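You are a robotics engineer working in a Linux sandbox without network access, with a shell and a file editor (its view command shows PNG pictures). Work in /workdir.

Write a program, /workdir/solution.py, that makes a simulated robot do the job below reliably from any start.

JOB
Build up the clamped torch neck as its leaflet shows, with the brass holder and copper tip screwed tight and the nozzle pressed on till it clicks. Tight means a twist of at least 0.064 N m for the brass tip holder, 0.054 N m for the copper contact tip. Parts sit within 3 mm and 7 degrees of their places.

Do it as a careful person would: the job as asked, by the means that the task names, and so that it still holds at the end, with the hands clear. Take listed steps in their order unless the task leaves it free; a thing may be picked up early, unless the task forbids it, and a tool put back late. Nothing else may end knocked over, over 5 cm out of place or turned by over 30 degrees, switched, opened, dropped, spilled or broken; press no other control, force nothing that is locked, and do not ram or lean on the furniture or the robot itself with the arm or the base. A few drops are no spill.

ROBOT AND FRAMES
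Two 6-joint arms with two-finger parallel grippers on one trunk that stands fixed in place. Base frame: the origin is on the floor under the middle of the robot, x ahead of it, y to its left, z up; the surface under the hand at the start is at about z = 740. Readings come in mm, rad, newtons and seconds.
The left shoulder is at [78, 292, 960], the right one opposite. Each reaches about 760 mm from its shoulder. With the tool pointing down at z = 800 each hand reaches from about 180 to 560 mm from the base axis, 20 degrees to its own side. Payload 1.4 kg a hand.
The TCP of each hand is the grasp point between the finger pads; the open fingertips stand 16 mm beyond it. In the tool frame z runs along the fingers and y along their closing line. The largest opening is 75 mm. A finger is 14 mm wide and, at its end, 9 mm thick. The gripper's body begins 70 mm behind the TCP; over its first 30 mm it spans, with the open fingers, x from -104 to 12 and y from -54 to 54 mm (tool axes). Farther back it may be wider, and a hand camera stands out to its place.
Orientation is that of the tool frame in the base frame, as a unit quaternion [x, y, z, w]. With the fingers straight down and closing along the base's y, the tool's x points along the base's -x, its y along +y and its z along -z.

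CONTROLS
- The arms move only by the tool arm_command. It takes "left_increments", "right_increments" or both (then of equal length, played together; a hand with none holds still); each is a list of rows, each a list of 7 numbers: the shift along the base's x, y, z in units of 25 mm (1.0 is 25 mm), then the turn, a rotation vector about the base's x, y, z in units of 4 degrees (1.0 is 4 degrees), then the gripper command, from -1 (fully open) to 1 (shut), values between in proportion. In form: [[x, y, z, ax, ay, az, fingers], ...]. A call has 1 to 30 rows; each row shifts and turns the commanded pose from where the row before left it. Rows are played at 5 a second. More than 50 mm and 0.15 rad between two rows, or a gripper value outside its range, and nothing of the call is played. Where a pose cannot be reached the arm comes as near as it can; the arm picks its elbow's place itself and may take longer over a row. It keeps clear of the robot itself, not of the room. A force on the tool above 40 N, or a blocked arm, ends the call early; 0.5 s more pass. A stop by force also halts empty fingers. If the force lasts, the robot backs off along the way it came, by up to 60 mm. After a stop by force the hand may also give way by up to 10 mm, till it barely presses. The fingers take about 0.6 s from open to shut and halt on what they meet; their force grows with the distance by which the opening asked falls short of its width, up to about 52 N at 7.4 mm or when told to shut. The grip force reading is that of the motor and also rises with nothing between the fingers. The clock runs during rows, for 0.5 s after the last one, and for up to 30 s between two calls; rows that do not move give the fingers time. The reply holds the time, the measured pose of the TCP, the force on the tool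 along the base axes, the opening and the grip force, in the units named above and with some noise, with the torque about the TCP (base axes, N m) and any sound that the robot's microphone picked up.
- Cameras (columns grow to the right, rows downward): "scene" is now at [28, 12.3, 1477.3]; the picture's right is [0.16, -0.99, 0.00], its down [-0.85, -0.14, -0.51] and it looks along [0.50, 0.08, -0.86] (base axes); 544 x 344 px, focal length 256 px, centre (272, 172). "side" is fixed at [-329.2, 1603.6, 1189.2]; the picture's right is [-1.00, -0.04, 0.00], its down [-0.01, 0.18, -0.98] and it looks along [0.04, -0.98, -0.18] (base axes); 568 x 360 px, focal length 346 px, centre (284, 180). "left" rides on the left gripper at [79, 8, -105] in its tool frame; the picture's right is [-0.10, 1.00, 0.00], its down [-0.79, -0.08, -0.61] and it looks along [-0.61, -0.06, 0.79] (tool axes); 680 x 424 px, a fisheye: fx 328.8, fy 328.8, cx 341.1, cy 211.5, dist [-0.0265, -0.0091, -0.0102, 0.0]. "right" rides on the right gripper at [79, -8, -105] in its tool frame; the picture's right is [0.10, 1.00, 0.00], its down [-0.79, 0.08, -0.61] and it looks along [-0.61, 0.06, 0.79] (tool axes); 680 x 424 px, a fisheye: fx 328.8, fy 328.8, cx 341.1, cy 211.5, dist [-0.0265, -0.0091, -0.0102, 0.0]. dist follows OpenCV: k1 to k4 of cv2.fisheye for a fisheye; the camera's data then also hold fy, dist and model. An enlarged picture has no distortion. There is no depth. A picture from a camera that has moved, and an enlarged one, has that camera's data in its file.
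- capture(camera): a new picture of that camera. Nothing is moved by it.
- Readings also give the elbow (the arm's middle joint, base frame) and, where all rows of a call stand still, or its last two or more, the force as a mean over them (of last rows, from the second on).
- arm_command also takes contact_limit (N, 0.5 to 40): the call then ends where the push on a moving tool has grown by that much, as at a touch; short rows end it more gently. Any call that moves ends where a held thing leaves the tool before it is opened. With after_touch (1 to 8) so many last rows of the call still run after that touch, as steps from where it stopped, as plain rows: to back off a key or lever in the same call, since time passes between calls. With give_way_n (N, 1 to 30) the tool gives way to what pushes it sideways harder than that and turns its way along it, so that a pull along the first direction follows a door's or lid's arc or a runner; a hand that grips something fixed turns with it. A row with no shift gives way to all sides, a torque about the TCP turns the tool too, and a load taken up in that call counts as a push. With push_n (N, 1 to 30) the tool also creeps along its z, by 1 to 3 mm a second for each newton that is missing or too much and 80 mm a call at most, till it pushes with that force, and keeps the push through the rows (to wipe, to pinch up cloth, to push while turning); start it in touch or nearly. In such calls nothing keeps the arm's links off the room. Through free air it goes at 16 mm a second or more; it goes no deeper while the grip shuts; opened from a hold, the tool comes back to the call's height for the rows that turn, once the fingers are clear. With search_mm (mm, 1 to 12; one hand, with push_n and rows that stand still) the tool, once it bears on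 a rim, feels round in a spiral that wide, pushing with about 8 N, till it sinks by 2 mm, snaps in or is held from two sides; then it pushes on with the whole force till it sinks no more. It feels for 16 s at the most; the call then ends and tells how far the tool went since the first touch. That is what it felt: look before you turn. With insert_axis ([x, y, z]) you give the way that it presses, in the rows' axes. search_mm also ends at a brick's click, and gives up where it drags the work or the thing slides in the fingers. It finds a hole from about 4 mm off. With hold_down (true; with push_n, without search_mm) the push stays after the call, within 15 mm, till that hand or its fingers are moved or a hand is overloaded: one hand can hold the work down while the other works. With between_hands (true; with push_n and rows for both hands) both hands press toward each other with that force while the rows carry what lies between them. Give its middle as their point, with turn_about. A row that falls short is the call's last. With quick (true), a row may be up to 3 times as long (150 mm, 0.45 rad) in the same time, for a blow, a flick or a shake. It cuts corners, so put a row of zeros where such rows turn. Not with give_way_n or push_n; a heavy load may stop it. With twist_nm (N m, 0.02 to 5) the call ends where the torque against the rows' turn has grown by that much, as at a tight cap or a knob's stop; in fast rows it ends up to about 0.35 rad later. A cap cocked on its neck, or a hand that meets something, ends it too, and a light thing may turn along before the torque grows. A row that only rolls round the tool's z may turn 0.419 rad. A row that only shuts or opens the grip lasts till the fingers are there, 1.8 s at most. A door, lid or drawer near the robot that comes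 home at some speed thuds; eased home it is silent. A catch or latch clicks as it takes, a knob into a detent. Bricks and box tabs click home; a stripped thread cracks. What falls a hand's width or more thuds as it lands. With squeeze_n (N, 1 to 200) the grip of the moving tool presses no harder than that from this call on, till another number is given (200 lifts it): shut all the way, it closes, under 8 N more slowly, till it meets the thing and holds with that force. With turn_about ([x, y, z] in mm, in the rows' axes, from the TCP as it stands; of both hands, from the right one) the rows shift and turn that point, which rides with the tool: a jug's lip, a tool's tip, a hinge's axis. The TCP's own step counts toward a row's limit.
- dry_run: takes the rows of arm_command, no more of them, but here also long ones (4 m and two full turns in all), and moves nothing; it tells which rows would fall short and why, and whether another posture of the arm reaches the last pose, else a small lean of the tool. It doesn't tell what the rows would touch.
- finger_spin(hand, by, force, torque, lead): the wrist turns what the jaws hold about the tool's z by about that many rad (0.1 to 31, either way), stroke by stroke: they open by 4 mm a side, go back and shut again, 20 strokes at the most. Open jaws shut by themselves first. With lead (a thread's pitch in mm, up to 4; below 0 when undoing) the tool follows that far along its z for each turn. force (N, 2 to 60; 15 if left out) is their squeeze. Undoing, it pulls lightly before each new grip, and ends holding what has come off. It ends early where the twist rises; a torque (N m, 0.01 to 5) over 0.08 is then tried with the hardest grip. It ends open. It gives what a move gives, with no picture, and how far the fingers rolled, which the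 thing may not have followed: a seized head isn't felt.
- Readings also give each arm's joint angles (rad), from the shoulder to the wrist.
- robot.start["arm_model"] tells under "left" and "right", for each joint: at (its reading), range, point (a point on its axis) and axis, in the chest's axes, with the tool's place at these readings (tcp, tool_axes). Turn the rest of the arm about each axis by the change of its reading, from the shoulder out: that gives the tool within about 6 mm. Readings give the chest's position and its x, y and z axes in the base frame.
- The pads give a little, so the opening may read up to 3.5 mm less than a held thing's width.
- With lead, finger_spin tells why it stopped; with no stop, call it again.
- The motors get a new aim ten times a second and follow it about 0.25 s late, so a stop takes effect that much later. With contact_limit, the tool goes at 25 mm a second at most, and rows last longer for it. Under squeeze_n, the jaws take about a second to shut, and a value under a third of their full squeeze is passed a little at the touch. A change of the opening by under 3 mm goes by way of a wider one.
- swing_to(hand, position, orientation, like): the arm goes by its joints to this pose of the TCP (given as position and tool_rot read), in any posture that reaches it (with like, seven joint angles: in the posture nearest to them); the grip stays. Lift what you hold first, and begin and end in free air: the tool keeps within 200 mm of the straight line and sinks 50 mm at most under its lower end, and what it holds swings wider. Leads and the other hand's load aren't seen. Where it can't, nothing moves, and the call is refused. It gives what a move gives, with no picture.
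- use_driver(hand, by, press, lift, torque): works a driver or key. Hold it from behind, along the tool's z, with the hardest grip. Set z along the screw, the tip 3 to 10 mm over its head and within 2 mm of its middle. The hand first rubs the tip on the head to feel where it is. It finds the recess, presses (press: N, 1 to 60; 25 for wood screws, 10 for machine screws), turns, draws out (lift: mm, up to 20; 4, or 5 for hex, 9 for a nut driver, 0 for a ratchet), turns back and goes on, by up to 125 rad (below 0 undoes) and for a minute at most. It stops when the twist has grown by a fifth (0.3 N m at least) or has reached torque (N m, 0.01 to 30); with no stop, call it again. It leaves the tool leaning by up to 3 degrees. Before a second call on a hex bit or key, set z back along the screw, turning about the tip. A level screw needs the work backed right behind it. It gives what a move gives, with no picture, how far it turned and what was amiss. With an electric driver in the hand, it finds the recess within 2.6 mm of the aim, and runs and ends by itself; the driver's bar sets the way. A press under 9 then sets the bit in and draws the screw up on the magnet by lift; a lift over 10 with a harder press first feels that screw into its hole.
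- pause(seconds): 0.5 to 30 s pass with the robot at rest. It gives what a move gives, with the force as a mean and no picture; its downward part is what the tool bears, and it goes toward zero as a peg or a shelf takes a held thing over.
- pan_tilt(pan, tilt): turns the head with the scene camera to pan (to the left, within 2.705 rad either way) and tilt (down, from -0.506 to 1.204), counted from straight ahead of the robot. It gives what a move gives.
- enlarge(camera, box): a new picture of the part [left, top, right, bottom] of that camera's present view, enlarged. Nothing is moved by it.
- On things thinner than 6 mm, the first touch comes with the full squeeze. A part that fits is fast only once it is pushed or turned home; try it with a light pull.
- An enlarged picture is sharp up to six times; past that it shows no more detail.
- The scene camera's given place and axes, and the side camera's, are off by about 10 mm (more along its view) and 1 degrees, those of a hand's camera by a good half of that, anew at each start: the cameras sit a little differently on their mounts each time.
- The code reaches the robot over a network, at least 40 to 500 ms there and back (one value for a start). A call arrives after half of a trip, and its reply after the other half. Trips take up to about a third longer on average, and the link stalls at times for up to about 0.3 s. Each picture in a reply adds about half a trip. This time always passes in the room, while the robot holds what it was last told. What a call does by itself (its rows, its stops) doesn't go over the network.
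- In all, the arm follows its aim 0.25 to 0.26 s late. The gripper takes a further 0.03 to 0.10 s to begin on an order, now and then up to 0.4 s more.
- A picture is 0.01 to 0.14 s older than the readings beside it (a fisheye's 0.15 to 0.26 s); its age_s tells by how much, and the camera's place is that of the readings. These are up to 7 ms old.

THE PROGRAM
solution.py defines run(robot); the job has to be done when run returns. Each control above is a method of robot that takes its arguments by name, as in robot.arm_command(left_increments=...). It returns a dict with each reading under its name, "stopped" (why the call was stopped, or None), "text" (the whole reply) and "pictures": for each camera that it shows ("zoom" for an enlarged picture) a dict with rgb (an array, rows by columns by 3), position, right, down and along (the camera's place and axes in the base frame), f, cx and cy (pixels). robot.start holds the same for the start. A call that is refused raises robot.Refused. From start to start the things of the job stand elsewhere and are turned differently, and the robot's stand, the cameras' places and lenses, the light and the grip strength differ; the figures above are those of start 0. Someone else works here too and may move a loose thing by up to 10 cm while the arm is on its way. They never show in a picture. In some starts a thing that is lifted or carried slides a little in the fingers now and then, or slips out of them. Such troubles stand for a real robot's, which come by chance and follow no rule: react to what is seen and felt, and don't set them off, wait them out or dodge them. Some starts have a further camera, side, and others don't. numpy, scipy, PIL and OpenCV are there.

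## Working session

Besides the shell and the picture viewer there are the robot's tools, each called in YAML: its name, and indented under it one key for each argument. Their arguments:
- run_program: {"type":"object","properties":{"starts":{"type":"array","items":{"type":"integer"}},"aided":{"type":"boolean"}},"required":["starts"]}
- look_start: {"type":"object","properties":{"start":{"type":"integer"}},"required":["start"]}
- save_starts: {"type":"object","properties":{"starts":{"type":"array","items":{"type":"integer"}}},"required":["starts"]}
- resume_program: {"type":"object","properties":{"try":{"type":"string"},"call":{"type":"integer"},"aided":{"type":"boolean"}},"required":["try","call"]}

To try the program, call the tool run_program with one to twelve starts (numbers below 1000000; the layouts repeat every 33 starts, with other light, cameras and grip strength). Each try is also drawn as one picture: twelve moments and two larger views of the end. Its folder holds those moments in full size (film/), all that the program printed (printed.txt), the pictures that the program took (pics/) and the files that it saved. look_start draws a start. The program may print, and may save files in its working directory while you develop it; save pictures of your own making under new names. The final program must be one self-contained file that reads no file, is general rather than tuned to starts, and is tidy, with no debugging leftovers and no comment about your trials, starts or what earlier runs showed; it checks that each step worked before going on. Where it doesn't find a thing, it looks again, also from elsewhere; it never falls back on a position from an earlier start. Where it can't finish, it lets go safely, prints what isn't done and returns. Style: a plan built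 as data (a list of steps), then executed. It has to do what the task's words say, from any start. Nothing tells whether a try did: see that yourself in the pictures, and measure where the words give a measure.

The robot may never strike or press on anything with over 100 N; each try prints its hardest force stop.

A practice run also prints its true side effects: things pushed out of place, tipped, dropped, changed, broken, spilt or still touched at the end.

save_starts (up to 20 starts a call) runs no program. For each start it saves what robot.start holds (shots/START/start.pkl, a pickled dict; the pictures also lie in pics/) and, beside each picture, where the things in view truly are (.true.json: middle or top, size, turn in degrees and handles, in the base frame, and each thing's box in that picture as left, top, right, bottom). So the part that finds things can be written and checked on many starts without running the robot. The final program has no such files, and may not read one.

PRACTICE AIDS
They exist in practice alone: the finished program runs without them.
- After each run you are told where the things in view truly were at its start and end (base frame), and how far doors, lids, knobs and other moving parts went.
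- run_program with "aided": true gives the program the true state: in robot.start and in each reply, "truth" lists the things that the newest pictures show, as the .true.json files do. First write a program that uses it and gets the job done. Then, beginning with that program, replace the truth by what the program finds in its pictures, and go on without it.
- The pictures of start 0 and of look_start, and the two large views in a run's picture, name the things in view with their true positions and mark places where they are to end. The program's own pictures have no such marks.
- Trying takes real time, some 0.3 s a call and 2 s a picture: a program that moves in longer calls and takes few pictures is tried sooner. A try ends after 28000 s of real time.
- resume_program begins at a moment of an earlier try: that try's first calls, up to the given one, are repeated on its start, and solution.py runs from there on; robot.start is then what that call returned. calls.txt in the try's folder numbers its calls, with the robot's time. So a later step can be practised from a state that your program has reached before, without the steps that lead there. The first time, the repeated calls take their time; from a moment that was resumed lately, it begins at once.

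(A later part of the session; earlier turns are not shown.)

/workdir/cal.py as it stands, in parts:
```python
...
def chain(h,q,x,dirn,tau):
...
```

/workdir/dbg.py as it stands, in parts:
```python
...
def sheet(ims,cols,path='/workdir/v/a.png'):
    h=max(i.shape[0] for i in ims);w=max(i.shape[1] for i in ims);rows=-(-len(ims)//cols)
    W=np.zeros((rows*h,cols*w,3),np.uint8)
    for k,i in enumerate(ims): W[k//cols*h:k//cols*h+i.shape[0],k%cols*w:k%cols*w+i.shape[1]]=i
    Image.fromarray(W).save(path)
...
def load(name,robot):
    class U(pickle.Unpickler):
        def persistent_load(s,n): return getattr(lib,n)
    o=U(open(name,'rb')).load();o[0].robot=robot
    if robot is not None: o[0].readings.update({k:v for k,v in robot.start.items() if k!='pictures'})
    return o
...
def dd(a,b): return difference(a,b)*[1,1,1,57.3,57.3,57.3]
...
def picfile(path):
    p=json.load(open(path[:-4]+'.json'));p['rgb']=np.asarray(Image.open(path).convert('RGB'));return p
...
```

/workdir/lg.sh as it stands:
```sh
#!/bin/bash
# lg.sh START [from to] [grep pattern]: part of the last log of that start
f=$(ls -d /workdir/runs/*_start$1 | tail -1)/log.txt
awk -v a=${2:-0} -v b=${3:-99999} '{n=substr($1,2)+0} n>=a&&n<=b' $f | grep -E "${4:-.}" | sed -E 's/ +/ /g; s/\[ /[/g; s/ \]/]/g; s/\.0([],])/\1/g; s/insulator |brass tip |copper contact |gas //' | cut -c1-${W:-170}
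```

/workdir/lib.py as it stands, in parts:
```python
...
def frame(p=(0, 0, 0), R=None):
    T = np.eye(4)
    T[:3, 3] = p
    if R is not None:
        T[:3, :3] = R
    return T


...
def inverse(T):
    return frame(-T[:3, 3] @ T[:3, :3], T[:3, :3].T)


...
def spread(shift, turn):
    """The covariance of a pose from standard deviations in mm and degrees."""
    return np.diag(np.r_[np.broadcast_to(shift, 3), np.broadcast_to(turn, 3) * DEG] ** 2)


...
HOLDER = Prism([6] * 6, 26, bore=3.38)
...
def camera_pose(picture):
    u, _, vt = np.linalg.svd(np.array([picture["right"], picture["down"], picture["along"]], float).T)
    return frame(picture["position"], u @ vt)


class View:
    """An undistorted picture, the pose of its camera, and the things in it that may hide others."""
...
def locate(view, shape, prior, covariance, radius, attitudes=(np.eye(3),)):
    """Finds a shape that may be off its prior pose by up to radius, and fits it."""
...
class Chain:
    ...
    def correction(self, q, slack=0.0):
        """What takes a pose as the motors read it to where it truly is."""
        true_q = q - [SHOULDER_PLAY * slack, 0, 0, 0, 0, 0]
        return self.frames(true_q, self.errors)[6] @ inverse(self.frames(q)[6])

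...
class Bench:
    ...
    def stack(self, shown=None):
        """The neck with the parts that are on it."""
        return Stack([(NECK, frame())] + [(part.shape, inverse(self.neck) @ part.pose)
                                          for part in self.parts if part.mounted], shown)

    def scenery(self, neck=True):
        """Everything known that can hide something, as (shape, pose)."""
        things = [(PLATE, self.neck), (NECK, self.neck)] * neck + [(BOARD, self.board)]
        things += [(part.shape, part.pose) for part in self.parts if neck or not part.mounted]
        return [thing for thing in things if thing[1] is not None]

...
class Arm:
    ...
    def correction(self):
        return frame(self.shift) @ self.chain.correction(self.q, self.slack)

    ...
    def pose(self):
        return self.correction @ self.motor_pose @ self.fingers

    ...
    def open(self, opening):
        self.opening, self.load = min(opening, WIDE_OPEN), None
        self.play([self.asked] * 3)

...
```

run_program:
  starts: [0]
  aided: true

```text
start 0: the program ran to its end; ended at 1187 s after 731 calls; force stops 0; side effects: none; picture: runs/034_start0/film.png
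truly, at the start (base frame, mm): insulator ring middle [408.0, 93.0, 746.0], turned -136.0 degrees; gas diffuser middle [459.0, 75.0, 752.0], turned -45.0 degrees; brass tip holder middle [443.0, -22.0, 765.0], turned -133.0 degrees; copper contact tip middle [357.0, -93.0, 757.0], turned 73.0 degrees; conical nozzle middle [393.0, 172.0, 778.0], turned 147.0 degrees; yellow control lead middle [407.0, -370.0, 745.0]; blue peg board middle [421.0, -129.0, 753.0], turned -94.0 degrees; yellow plug middle [523.0, -340.0, 749.0], turned -90.0 degrees; black power lead middle [408.0, -505.0, 746.0]; yellow plug middle [523.0, -400.0, 749.0], turned -90.0 degrees; black plug middle [523.0, -475.0, 751.0], turned -90.0 degrees; black plug middle [523.0, -535.0, 751.0], turned -90.0 degrees
truly, at the end (base frame, mm): insulator ring middle [556.0, -25.0, 861.0], turned -107.0 degrees; gas diffuser middle [556.0, -24.0, 895.0], turned -18.0 degrees; brass tip holder middle [556.0, -25.0, 896.0], turned -62.0 degrees; copper contact tip middle [556.0, -25.0, 918.0], turned 71.0 degrees; conical nozzle middle [557.0, -24.0, 906.0], turned 155.0 degrees
twist on the copper contact tip: 0.050 N m
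twist on the copper contact tip: 0.075 N m
ALL DONE real 1089 s, 731 calls
```

```bash
cd /workdir && ./lg.sh 0 0 9999 'STEP|!!|stroke|wrench| on \[|twist' ; ./lg.sh 0 670 9999 'foot'
```

```text
[0 0s] STEP 0 real 0
[19 10s] STEP 1 real 22
[82 119s] see ring on [1.83 1.2 -0.04 -0.15 0.2 0.] 0.92 259 | rel [1.83 1.2 -28.04] gap 42.9 ([557, -25, 861], -107, 0, [855, 867])
[82 119s] STEP 2 real 147
[118 179s] see holder on [-0.69 -0.27 1.33 0.05 0.06 0.34] 0.78 306 | rel [-0.69 -0.27 4.33] gap 27.8 ([556, -25, 899], -62, 0, [886, 912])
[118 179s] STEP 3 real 221
[118 179s] wrench lean 45
[122 183s] see holder on [0.01 0.21 0.08 -0. 0.07 0.21] 0.87 306 | rel [-0.68 -0.07 4.41] gap 25.8 ([556, -25, 899], -62, 0, [886, 912])
[129 196s] stroke 0..-40 [0.1 0.06 0.04] False [25.8 11.7 11.7 11.7] miss [-0.37 0.41 0.25]
[136 209s] stroke 20..-40 [0.08 0.06 0.09 0.05] False [26.6 11.5 11.5 11.5 11.5] miss [0.54 0.01 -0.13]
[143 222s] stroke 20..-40 [0.05 0.03 0.07 0.05] False [26.4 11.2 11.2 11.2 11.2] miss [0.1 0.17 0.9]
[150 234s] stroke 20..-40 [0.08 0.04 0.05 0.01] False [25.3 11. 11. 11. 11.] miss [0.02 0.08 0.46]
[157 247s] stroke 20..-40 [0.07 0.05 0.11 0.07] False [26.3 11.3 11.3 11.3 11.3] miss [-0.2 0.11 0.56]
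[164 259s] stroke 20..-40 [-0.02 0.03 0.11 0.07] False [26.6 11.4 11.4 11.4 11.4] miss [-0.14 -0.17 -0.49]
[166 259s] see holder on [-0.8 0.36 -1.53 0.19 0.35 21.08] 0.83 306 | rel [-1.48 0.29 2.87] gap 26.3 ([556, -25, 898], -41, 0, [885, 911])
[174 275s] stroke 21..-39 [0.08 0.08 0.05 0.1] False [26.3 11.4 11.4 11.4 11.4] miss [0.09 0.13 0.04]
[181 288s] stroke 21..-39 [0.08 0.05 0.08 0.09] False [26.2 11.5 11.5 11.5 11.5] miss [-0.03 0.03 0.]
[188 300s] stroke 21..-39 [0.05 0.02 0.06 0.04] False [25.4 11.5 11.5 11.5 11.5] miss [-0.2 -0.51 0.62]
[195 313s] stroke 21..-39 [0.03 0.09 0.1 0.08] False [26.5 11.3 11.3 11.3 11.3] miss [0.82 -0.63 0.49]
[202 325s] stroke 21..-39 [0.05 0.08 0.08 0.04] False [25.3 11.3 11.3 11.3 11.3] miss [1.2 -0.76 0.69]
[209 338s] stroke 21..-39 [0.05 0.08 0.06 0.03] False [26.3 11.5 11.5 11.5 11.5] miss [0.44 -0.27 0.37]
[211 338s] see holder on [-0.22 -0.24 -0.99 0.04 0.1 1.46] 0.77 306 | rel [-1.7 0.05 1.89] gap 26.4 ([556, -25, 897], -39, 0, [884, 910])
[219 353s] stroke 23..-37 [0.04 0.05 0.07 0.06] False [26.4 11.4 11.4 11.4 11.4] miss [1.55 -1.14 0.9]
[226 366s] stroke 23..-37 [0.07 0.06 0.04 0.1] False [26.2 11.6 11.6 11.6 11.6] miss [1.09 -0.75 -0.15]
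[233 378s] stroke 23..-37 [0.04 0.01 0.07 0.03] False [26. 11.5 11.5 11.5 11.5] miss [1.26 -1.34 -0.08]
[240 391s] stroke 23..-37 [0.02 0.07 0.06 0.05] False [26.4 11.5 11.5 11.5 11.5] miss [0.63 -1.01 0.08]
[247 404s] stroke 23..-37 [0.02 0.03 0.07 0.01] False [26.4 11.3 11.3 11.3 11.3] miss [1.42 -1.08 0.88]
[254 416s] stroke 23..-37 [0.02 0.06 0.04 0.07] False [26.2 11.4 11.4 11.4 11.4] miss [0.56 -0.98 0.08]
[256 416s] see holder on [0. -0.12 -0.89 -0.05 -0.08 0.43] 0.81 306 | rel [-1.7 -0.07 0.99] gap 26.5 ([556, -25, 896], -38, 0, [883, 909])
[263 431s] stroke 23..-22 [0.14 0.2 0.18] True [26.5 11.2 11.7 12.8] miss [-0.17 -0.87 -0.03]
[265 431s] see holder on [0.92 -0.25 -0.27 -0.3 -0.31 -23.36] 0.81 306 | rel [-0.78 -0.32 0.73] gap 25.4 ([556, -25, 896], -62, 0, [883, 909])
[270 442s] stroke -0..-13 [0.22] True [25.4 12.2] miss [-0.15 -0.72 1.12]
[272 442s] see holder on [-0.26 -0. 0.38 -0.07 0.21 -0.12] 0.87 306 | rel [-1.04 -0.32 1.11] gap 26.2 ([556, -25, 896], -62, 0, [883, 909])
[277 452s] stroke -0..-14 [0.13] True [26.2 12.1] miss [-0.16 -0.54 1.18]
[279 452s] see holder on [-0.16 -0.07 -0.11 0.03 0.03 0.01] 0.85 306 | rel [-1.2 -0.39 1.] gap 26.1 ([556, -25, 896], -62, 0, [883, 909])
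[284 463s] stroke -0..-14 [0.18] True [26.1 12.2] miss [-0.3 -0.44 1.24]
[286 463s] see holder on [-0.22 -0.09 0.07 -0.02 0.03 0.] 0.87 306 | rel [-1.42 -0.48 1.07] gap 26.2 ([556, -25, 896], -62, 0, [883, 909])
[291 473s] stroke -0..-14 [0.22] True [26.2 12.2] miss [-0.26 -0.84 1.66]
[293 473s] see holder on [0.22 0.29 -0.03 -0.06 0.12 0.06] 0.85 306 | rel [-1.2 -0.19 1.04] gap 26.1 ([556, -25, 896], -62, 0, [883, 909])
[298 483s] stroke -0..-14 [0.21] True [26.1 12.2] miss [-0.16 -0.56 0.86]
[300 483s] see holder on [0.1 0.02 -0.04 0.07 -0.26 0.13] 0.87 306 | rel [-1.09 -0.17 1.] gap 26.4 ([556, -25, 896], -62, 0, [883, 909])
[305 494s] stroke -0..-13 [0.17] True [26.4 12.3] miss [0.12 -0.95 1.98]
[307 494s] see holder on [0.02 -0.15 0.13 -0.03 0.12 -0.06] 0.84 306 | rel [-1.08 -0.32 1.14] gap 26.3 ([556, -25, 896], -62, 0, [883, 909])
[312 505s] stroke -0..-13 [0.16] True [26.3 12.] miss [-0.04 -0.34 2.32]
[314 505s] see holder on [-0.07 0.01 -0.02 -0.09 0.21 -0.07] 0.86 306 | rel [-1.14 -0.31 1.12] gap 26.3 ([556, -25, 896], -62, 0, [883, 909])
[319 515s] stroke -0..-14 [0.16] True [26.3 12.2] miss [-0.29 -0.52 1.66]
[321 515s] see holder on [0.21 0.02 -0.32 0.07 -0.22 0.13] 0.87 306 | rel [-0.94 -0.28 0.8] gap 26.2 ([556, -25, 896], -62, 0, [883, 909])
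[323 521s] STEP 4 real 502
[353 567s] see diffuser on [0.62 0.73 0.7 0.01 0.02 0.] 0.91 255 | rel [0.62 0.73 0.7] gap 33.8 ([556, -24, 895], -17, 0, [883, 907])
[353 567s] STEP 5 real 564
[384 617s] see tip on [-0.07 -0.05 0.78 -0.03 -0.04 0.] 0.99 125 | rel [-0.07 -0.05 21.78] gap 23.4 ([556, -25, 921], 71, 0, [904, 938])
[384 617s] STEP 6 real 628
[384 617s] wrench lean 45
[388 621s] see tip on [-0.01 0.35 0.55 0.04 -0.02 0.] 0.99 127 | rel [-0.07 0.3 22.33] gap 21.5 ([556, -25, 921], 71, 0, [904, 938])
[396 636s] stroke 30..-30 [0.04 0.05 0.05 0.1] False [21.5 8.3 8.3 8.3 8.3] miss [1.27 -0.09 2.7]
[403 648s] stroke 30..-30 [0.03 0.05 0.03 0.08] False [22.3 8.5 8.5 8.5 8.5] miss [0.54 -0.05 1.52]
[410 660s] stroke 30..-30 [0.1 0.04 0.05 0.09] False [22.6 8.4 8.4 8.4 8.4] miss [0.3 -0.08 1.38]
[417 672s] stroke 30..-30 [0.07 0.04 0.05 0.06] False [22.5 7.9 7.6 7.7 7.9] miss [0.89 0.09 0.03]
[424 684s] stroke 30..-30 [0.05 0.02 0.08 0.04] False [22.2 8.4 8.4 8.4 8.4] miss [0.53 -0.01 0.71]
[431 696s] stroke 30..-30 [0.03 0.06 0.06 0.01] False [22.7 8.3 8.3 8.3 8.3] miss [0.79 -0.2 1.51]
[433 696s] see tip on [-0.23 -0.04 -1.44 0.03 -0.19 -0.] 0.97 125 | rel [-0.3 0.26 20.88] gap 22.4 ([556, -25, 920], 78, 0, [903, 937])
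[441 710s] stroke 30..-30 [0.06 0.05 0.04 0.03] False [22.4 7.9 7.8 8.5 8.5] miss [1.59 -0.51 0.6]
[448 722s] stroke 30..-30 [0.09 0.05 0.07 0.05] False [22.7 8.6 8.6 8.6 8.6] miss [1.8 -0.03 0.87]
[455 734s] stroke 30..-30 [0.06 0.03 0.04 0.05] False [22.3 8.4 8.4 8.4 8.4] miss [1.17 -0.2 1.85]
[462 746s] stroke 30..-30 [0.01 0.06 0.07 0.05] False [22.4 8.7 8.7 8.7 8.7] miss [1.31 -0.21 0.62]
[469 758s] stroke 30..-30 [0.09 0.05 0.05 0.1] False [21.4 8. 7.9 8.6 8.6] miss [1.83 -0.26 0.44]
[476 770s] stroke 30..-30 [0.03 0.04 0.07 0.07] False [22.8 8.9 8.9 8.9 8.9] miss [0.96 -0.3 1.59]
[478 770s] see tip on [-0.57 -0.54 -0.84 0.06 -0.08 0.] 1.00 120 | rel [-0.87 -0.28 20.04] gap 21.5 ([556, -25, 919], 79, 0, [902, 936])
[486 785s] stroke 30..-30 [0.07 0.07 0.07 0.05] False [21.5 8.3 8.6 8.6 8.6] miss [1.03 -0.58 2.19]
[493 797s] stroke 30..-30 [0.06 0.02 0.03 0.09] False [22.5 8.4 8.4 8.4 8.4] miss [1.07 -0.6 2.13]
[500 808s] stroke 30..-30 [0.06 0.06 0.04 0.09] False [22.5 8.5 8.5 8.5 8.5] miss [0.86 -0.83 1.35]
[507 820s] stroke 30..-30 [0.07 0.03 0.03 0.07] False [22.6 8.1 8.4 8.4 8.4] miss [0.95 -0.44 0.07]
[514 832s] stroke 30..-30 [0.05 0.02 0.03 -0.04] False [21.7 8.8 8.8 8.8 8.8] miss [0.96 -0.52 1.71]
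[521 844s] stroke 30..-30 [0.02 0.02 0.09 0.12] False [22.5 8.5 8.5 8.5 8.5] miss [1.18 -0.1 1.33]
[523 844s] see tip on [0.09 0.14 -0.88 -0.03 0.03 -0.] 0.97 121 | rel [-0.78 -0.14 19.16] gap 22.6 ([556, -25, 918], 79, 0, [901, 935])
[531 859s] stroke 30..-30 [0.17 0.14 0.05 0.03] False [22.6 8.4 8.4 8.3 7.7] miss [1.1 -1.62 0.79]
[538 870s] stroke 30..-30 [0.16 0.11 0.03 0.01] False [21.3 8.6 8.6 8.5 7.8] miss [1.96 -1.76 1.]
[545 882s] stroke 30..-30 [0.15 0.18 0.01 -0.02] False [21.6 8.6 8.6 8.5 7.6] miss [2.08 -1.64 0.93]
[552 894s] stroke 30..-30 [0.18 0.16 0.07 0.04] False [21.4 8.5 8.5 8.5 7.5] miss [0.91 -1.51 0.46]
[559 906s] stroke 30..-30 [0.13 0.16 0.04 0.05] False [21.5 8.4 8.4 8.3 7.6] miss [1.4 -1.38 1.]
[566 918s] stroke 30..-30 [0.16 0.17 -0.03 0.04] False [22.5 8.3 8.3 8.2 7.4] miss [1.43 -1.32 0.52]
[568 918s] see tip on [0.79 0.19 -0.26 -0.06 0.09 -0.] 0.95 120 | rel [0.01 0.06 18.9] gap 21.3 ([556, -25, 918], 71, 0, [901, 935])
[575 930s] stroke 30..-30 [0.05 0.02 0.03 0.03] False [21.3 21.3 21.3 21.3 21.3] miss [0.4 -0.27 0.3]
[581 940s] stroke 30..-30 [0.01 0.03 0.06 0.06] False [21.3 21.3 21.3 21.3 21.3] miss [0.82 -0.66 0.11]
[587 950s] stroke 30..-30 [0.01 0.05 0.05 0.09] False [21.3 21.3 21.3 21.3 21.3] miss [-0.53 0.49 -0.63]
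[587 950s] twist on the tip: 0.050 N m
[594 962s] stroke 30..-30 [0.16 0.15 0.04 0.06] False [21.3 8.4 8.4 8. 7.8] miss [1.42 -0.4 0.26]
[601 974s] stroke 30..-30 [0.19 0.17 0.07 0.17] False [21.7 8.7 8.7 8.2 8.1] miss [0.71 0.07 0.14]
[608 986s] stroke 30..-30 [0.18 0.12 0.01 0.03] False [22. 8.3 8.3 8.1 7.8] miss [1.3 -0.3 0.91]
[615 998s] stroke 30..-30 [0.19 0.18 -0.02 0.09] False [22.6 8.3 8.3 8.1 7.5] miss [1.85 -0.12 0.44]
[622 1010s] stroke 30..-30 [0.2 0.17 0.12 0.16] False [21.7 8.4 8.4 8.2 8.1] miss [0.49 -0.24 0.08]
[629 1022s] stroke 30..-30 [0.19 0.14 0.01 0.03] False [22. 8.3 8.3 8.4 7.9] miss [1.73 -0.61 2.34]
[631 1022s] see tip on [-0.45 0.15 0. 0.02 -0.07 0.] 0.97 120 | rel [-0.43 0.21 18.91] gap 21.7 ([556, -25, 918], 71, 0, [901, 935])
[638 1035s] stroke 30..-30 [0.02 0.03 0.03 0.06] False [21.7 21.7 21.7 21.7 21.7] miss [-0.37 -0.13 -0.09]
[644 1044s] stroke 30..-30 [0.03 0.02 0.06 0.02] False [21.7 21.7 21.7 21.7 21.7] miss [-0.39 -0.26 -1.08]
[650 1054s] stroke 30..-30 [0.06 0.05 0.08 0.04] False [21.7 21.7 21.7 21.7 21.7] miss [-0.67 0.11 0.05]
[650 1054s] twist on the tip: 0.075 N m
[651 1056s] STEP 7 real 958
[684 1113s] see nozzle on [-0.34 0.12 1.39 -0.96 -1.12 0.] 0.77 647 | rel [-0.34 0.12 -3.61] gap 41.3 ([554, -25, 916], 161, 3, [878, 955])
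[684 1113s] STEP 8 real 1023
[684 1113s] wrench lean 60
[688 1119s] see nozzle on [-0.02 0.48 -0.22 0.72 -1.11 0.03] 0.80 513 | rel [-0.36 0.6 -3.83] gap 39.4 ([554, -25, 916], 161, 3, [878, 955])
[712 1154s] see nozzle on [1.05 0.85 4.56 -1.62 4.48 -0.09] 0.81 506 | rel [0.69 1.45 -11.44] gap 39.3 ([557, -24, 909], 155, 2, [870, 948])
[723 1171s] !! arm_command heard: snap
[727 1174s] see nozzle on [-0.13 -0.33 1.05 -0.57 -0.09 0.03] 0.79 507 | rel [0.56 1.12 -14.95] gap 39.2 ([557, -24, 906], 155, 3, [867, 944])
[729 1180s] STEP 9 real 1086
[670 1092s] foot [-0.58 1.33 63.04 0.52 -0.34] miss [-0.81 0.85 0.06] F [0. 0.4 0.9]
[673 1096s] foot [-0.29 0.05 32.56 0.34 0.09] miss [-0.14 0.04 -0.43] F [-0.3 -0.3 -0.8]
[674 1098s] foot [-2.41 0.64 29.67 -9.6 -0.08] miss [-0.04 0.65 -2.28] F [4.1 2.8 0.]
[677 1101s] foot [-2.23 -0.56 28.03 -10.28 -0.05] miss [0.37 -0.47 -0.01] F [5.6 2.9 -1.2]
[678 1105s] foot [0.04 -0.25 15.91 -1.13 0.17] miss [-0.22 -0.29 0.9] F [-3.5 -2.6 -1.9]
[679 1108s] foot [-0.27 -1.46 -2.89 0. 0.23] miss [0.4 -1.29 2.11] F [0.6 -1.5 0.6]
```

View /workdir/runs/034_start0/film.png

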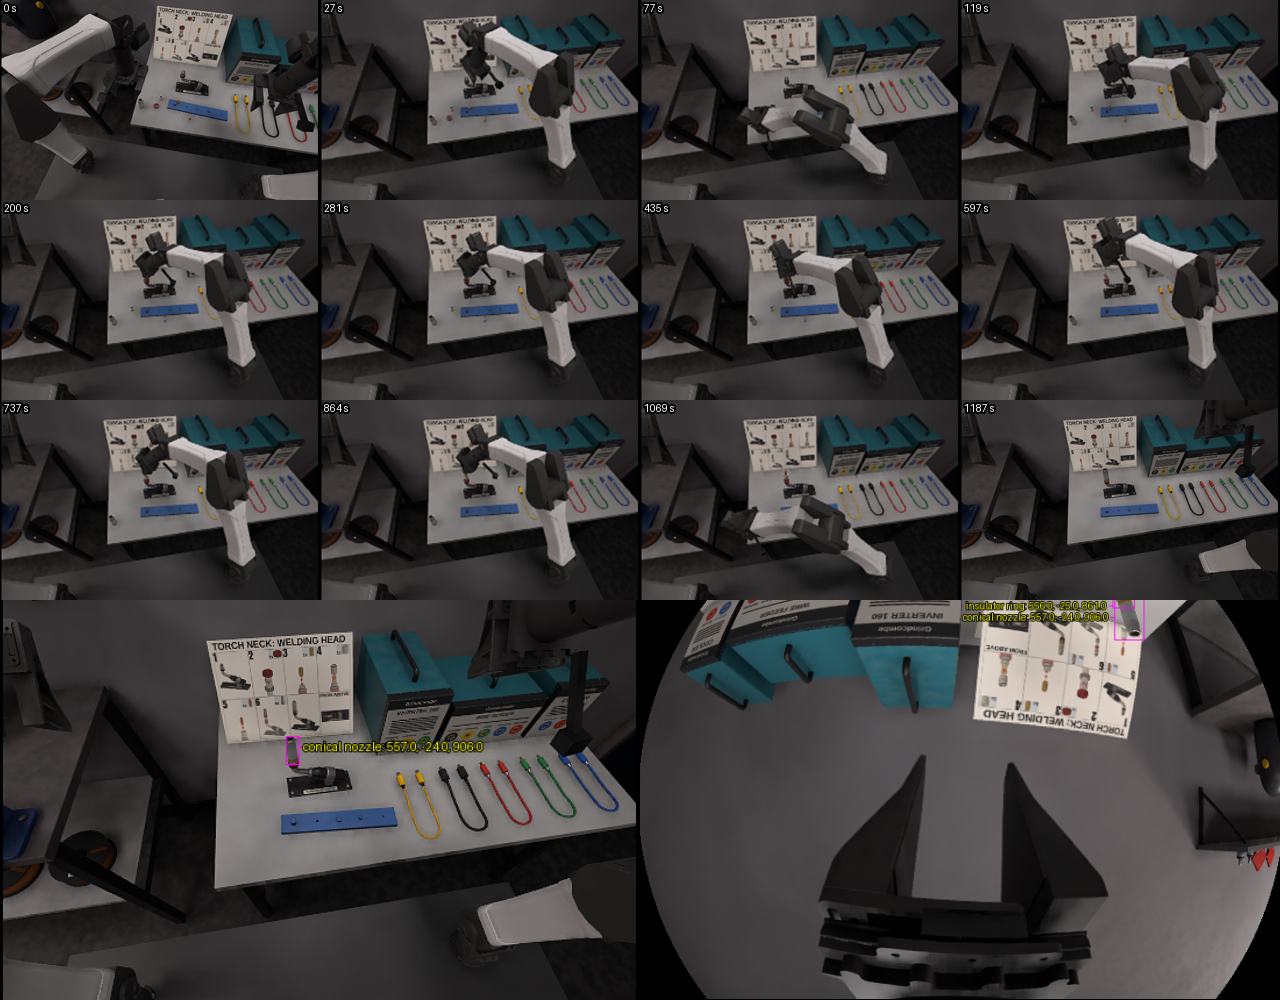

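```bash
cd /workdir && ./lg.sh 0 305 322 'neck|see'; ./lg.sh 0 560 570 'neck|see'; ./lg.sh 0 684 730 'neck|see'; ls runs/034_start0/pics | sed -n 150,160p; cat runs/034_start0/pics/31[34]_zoom.json; sed -n 313,316p runs/034_start0/calls.txt | cut -c1-150; python - <<'E'
from dbg import *
sheet([np.asarray(Image.open(f'runs/034_start0/ims/{n:04d}.png')) for n in (313,314,567,568,726,727)],6)
E
```

```text
[306 494s] neck r [-0.05 0.2 0.31 -0.03 0.07 -0.] 0.91 274
[307 494s] see holder on [0.02 -0.15 0.13 -0.03 0.12 -0.06] 0.84 306 | rel [-1.08 -0.32 1.14] gap 26.3 ([556, -25, 896], -62, 0, [883, 909])
[313 505s] neck r [-0.12 0.44 0.15 -0.05 0.07 -0.01] 0.91 274
[314 505s] see holder on [-0.07 0.01 -0.02 -0.09 0.21 -0.07] 0.86 306 | rel [-1.14 -0.31 1.12] gap 26.3 ([556, -25, 896], -62, 0, [883, 909])
[320 515s] neck r [-0.47 0.96 0.32 -0.04 0.06 -0.02] 0.89 274
[321 515s] see holder on [0.21 0.02 -0.32 0.07 -0.22 0.13] 0.87 306 | rel [-0.94 -0.28 0.8] gap 26.2 ([556, -25, 896], -62, 0, [883, 909])
[567 918s] neck r [-0.07 0.39 0.57 0.07 0.05 0.] 0.88 261
[568 918s] see tip on [0.79 0.19 -0.26 -0.06 0.09 -0.] 0.95 120 | rel [0.01 0.06 18.9] gap 21.3 ([556, -25, 918], 71, 0, [901, 935])
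[684 1113s] see nozzle on [-0.34 0.12 1.39 -0.96 -1.12 0.] 0.77 647 | rel [-0.34 0.12 -3.61] gap 41.3 ([554, -25, 916], 161, 3, [878, 955])
[687 1119s] neck r [1.97 -0.62 0. 0.02 -0.11 -0.22] 0.83 241
[688 1119s] see nozzle on [-0.02 0.48 -0.22 0.72 -1.11 0.03] 0.80 513 | rel [-0.36 0.6 -3.83] gap 39.4 ([554, -25, 916], 161, 3, [878, 955])
[711 1154s] neck r [-1.78 1.69 0.47 0.16 0.13 0.] 0.77 96
[712 1154s] see nozzle on [1.05 0.85 4.56 -1.62 4.48 -0.09] 0.81 506 | rel [0.69 1.45 -11.44] gap 39.3 ([557, -24, 909], 155, 2, [870, 948])
[726 1174s] neck r [-0.97 1.17 0.46 0.12 0.12 -0.01] 0.80 96
[727 1174s] see nozzle on [-0.13 -0.33 1.05 -0.57 -0.09 0.03] 0.79 507 | rel [0.56 1.12 -14.95] gap 39.2 ([557, -24, 906], 155, 3, [867, 944])
325_zoom.png
326_zoom.json
326_zoom.png
332_zoom.json
332_zoom.png
333_zoom.json
333_zoom.png
339_zoom.json
339_zoom.png
341_zoom.json
341_zoom.png
313 504.9 s enlarge
314 506.2 s enlarge
315 508.1 s arm_command
316 509.4 s arm_commandcat: 'runs/034_start0/pics/31[34]_zoom.json': No such file or directory
```

View /workdir/v/a.png

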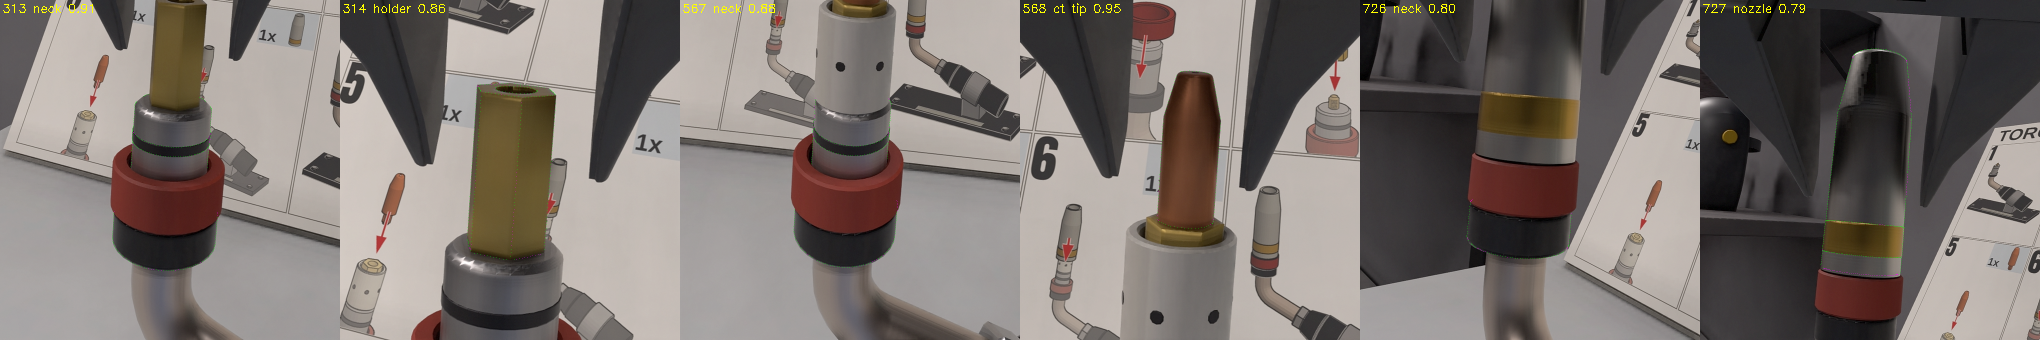

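```bash
cd /workdir && ls runs/034_start0/pics | grep -E '^(2[6-9]|3[01]).*json' | tr '\n' ' '; cat > t11.py <<'E'
from dbg import *
link,job,n=load('runs/034_start0/step4.pkl',None);b=job.bench;arm=job.arms[0]
fs=sorted(glob.glob('runs/034_start0/pics/*_zoom.json'));fs=[f for f in fs if 255<int(f.split('/')[-1][:3])<315]
for a,c in list(zip(fs[::2],fs[1::2]))[-3:]:
    P=[picfile(x[:-5]+'.png') for x in (a,c)];print({k:v for k,v in P[0].items() if k!='rgb'});print({k:v for k,v in P[1].items() if k!='rgb'})
    C=arm.chain.correction(np.array([.49,.8,1.1,.6,1.57,0]))
    V=[View(p,C@camera_pose(p),b.scenery(False)) for p in P]
    f=locate(V[0],b.stack(1),b.neck,spread(4,.4),14);f2=locate(V[1],b.stack(1),f.pose,spread(1,.4),3)
    h=b.parts[2];g=[locate(v,HOLDER,h.pose@inverse(b.neck)@f.pose if 0 else frame(f.pose[:3,3],h.pose[:3,:3]),spread(2,1.2),4) for v in V]
    print(dd(f.pose,b.neck),f.score,dd(f2.pose,f.pose),f2.score,[(x.pose[:3,3]-f.pose[:3,3],round(x.score,2)) for x in g])
E
python t11.py
```

```text
293_zoom.json 294_zoom.json 302_zoom.json 303_zoom.json 310_zoom.json 311_zoom.json 317_zoom.json 318_zoom.json {'position': [428.0, -20.4, 925.3], 'right': [0.0503, 0.9886, -0.1419], 'down': [0.1956, 0.1295, 0.9721], 'along': [0.9794, -0.0765, -0.1868], 'f': 1153.9, 'cx': 305.6, 'cy': 695.9, 'age_s': 0.254}
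{'position': [427.9, -20.4, 925.3], 'right': [0.0502, 0.9886, -0.1419], 'down': [0.1956, 0.1296, 0.9721], 'along': [0.9794, -0.0765, -0.1868], 'f': 1767.7, 'cx': 297.6, 'cy': 507.7, 'age_s': 0.233}
[ 1.43 -4.09  3.21 -0.7   0.23  0.  ] 0.9080882352941176 [ 0.32 -0.07 -0.18 -0.07  0.16 -0.  ] 0.9181286549707602 [(array([ 0.84, -0.48, -0.34]), 0.37), (array([-1.33, -0.52,  0.43]), 0.36)]
{'position': [431.4, -54.0, 926.1], 'right': [-0.2157, 0.9687, -0.1228], 'down': [0.1706, 0.1613, 0.972], 'along': [0.9614, 0.1887, -0.2], 'f': 1147.0, 'cx': 314.0, 'cy': 706.0, 'age_s': 0.256}
{'position': [431.4, -54.0, 926.0], 'right': [-0.2157, 0.9687, -0.1228], 'down': [0.1705, 0.1612, 0.972], 'along': [0.9614, 0.1887, -0.2], 'f': 1763.7, 'cx': 314.6, 'cy': 541.2, 'age_s': 0.252}
[ 1.73 -2.01  0.8  -0.52  0.04  0.  ] 0.8827838827838828 [ 0.18 -0.02 -0.15 -0.05  0.1  -0.  ] 0.9109271663643572 [(array([-0.94, -0.18, -0.26]), 0.8), (array([-0.8 , -0.23,  0.31]), 0.8)]
{'position': [437.1, -73.1, 925.7], 'right': [-0.3583, 0.9275, -0.1064], 'down': [0.1521, 0.1705, 0.9736], 'along': [0.9211, 0.3326, -0.2022], 'f': 1146.1, 'cx': 311.9, 'cy': 706.0, 'age_s': 0.255}
{'position': [437.1, -73.1, 925.7], 'right': [-0.3583, 0.9275, -0.1064], 'down': [0.1521, 0.1704, 0.9736], 'along': [0.9211, 0.3326, -0.2021], 'f': 1763.7, 'cx': 311.9, 'cy': 541.2, 'age_s': 0.234}
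[ 1.59 -0.29  0.04 -0.36  0.04  0.  ] 0.9076794205334016 [ 0.15 -0.02 -0.04 -0.07  0.09 -0.  ] 0.875 [(array([-0.97, -0.31,  0.52]), 0.86), (array([-1.21, -0.49,  0.52]), 0.87)]
```

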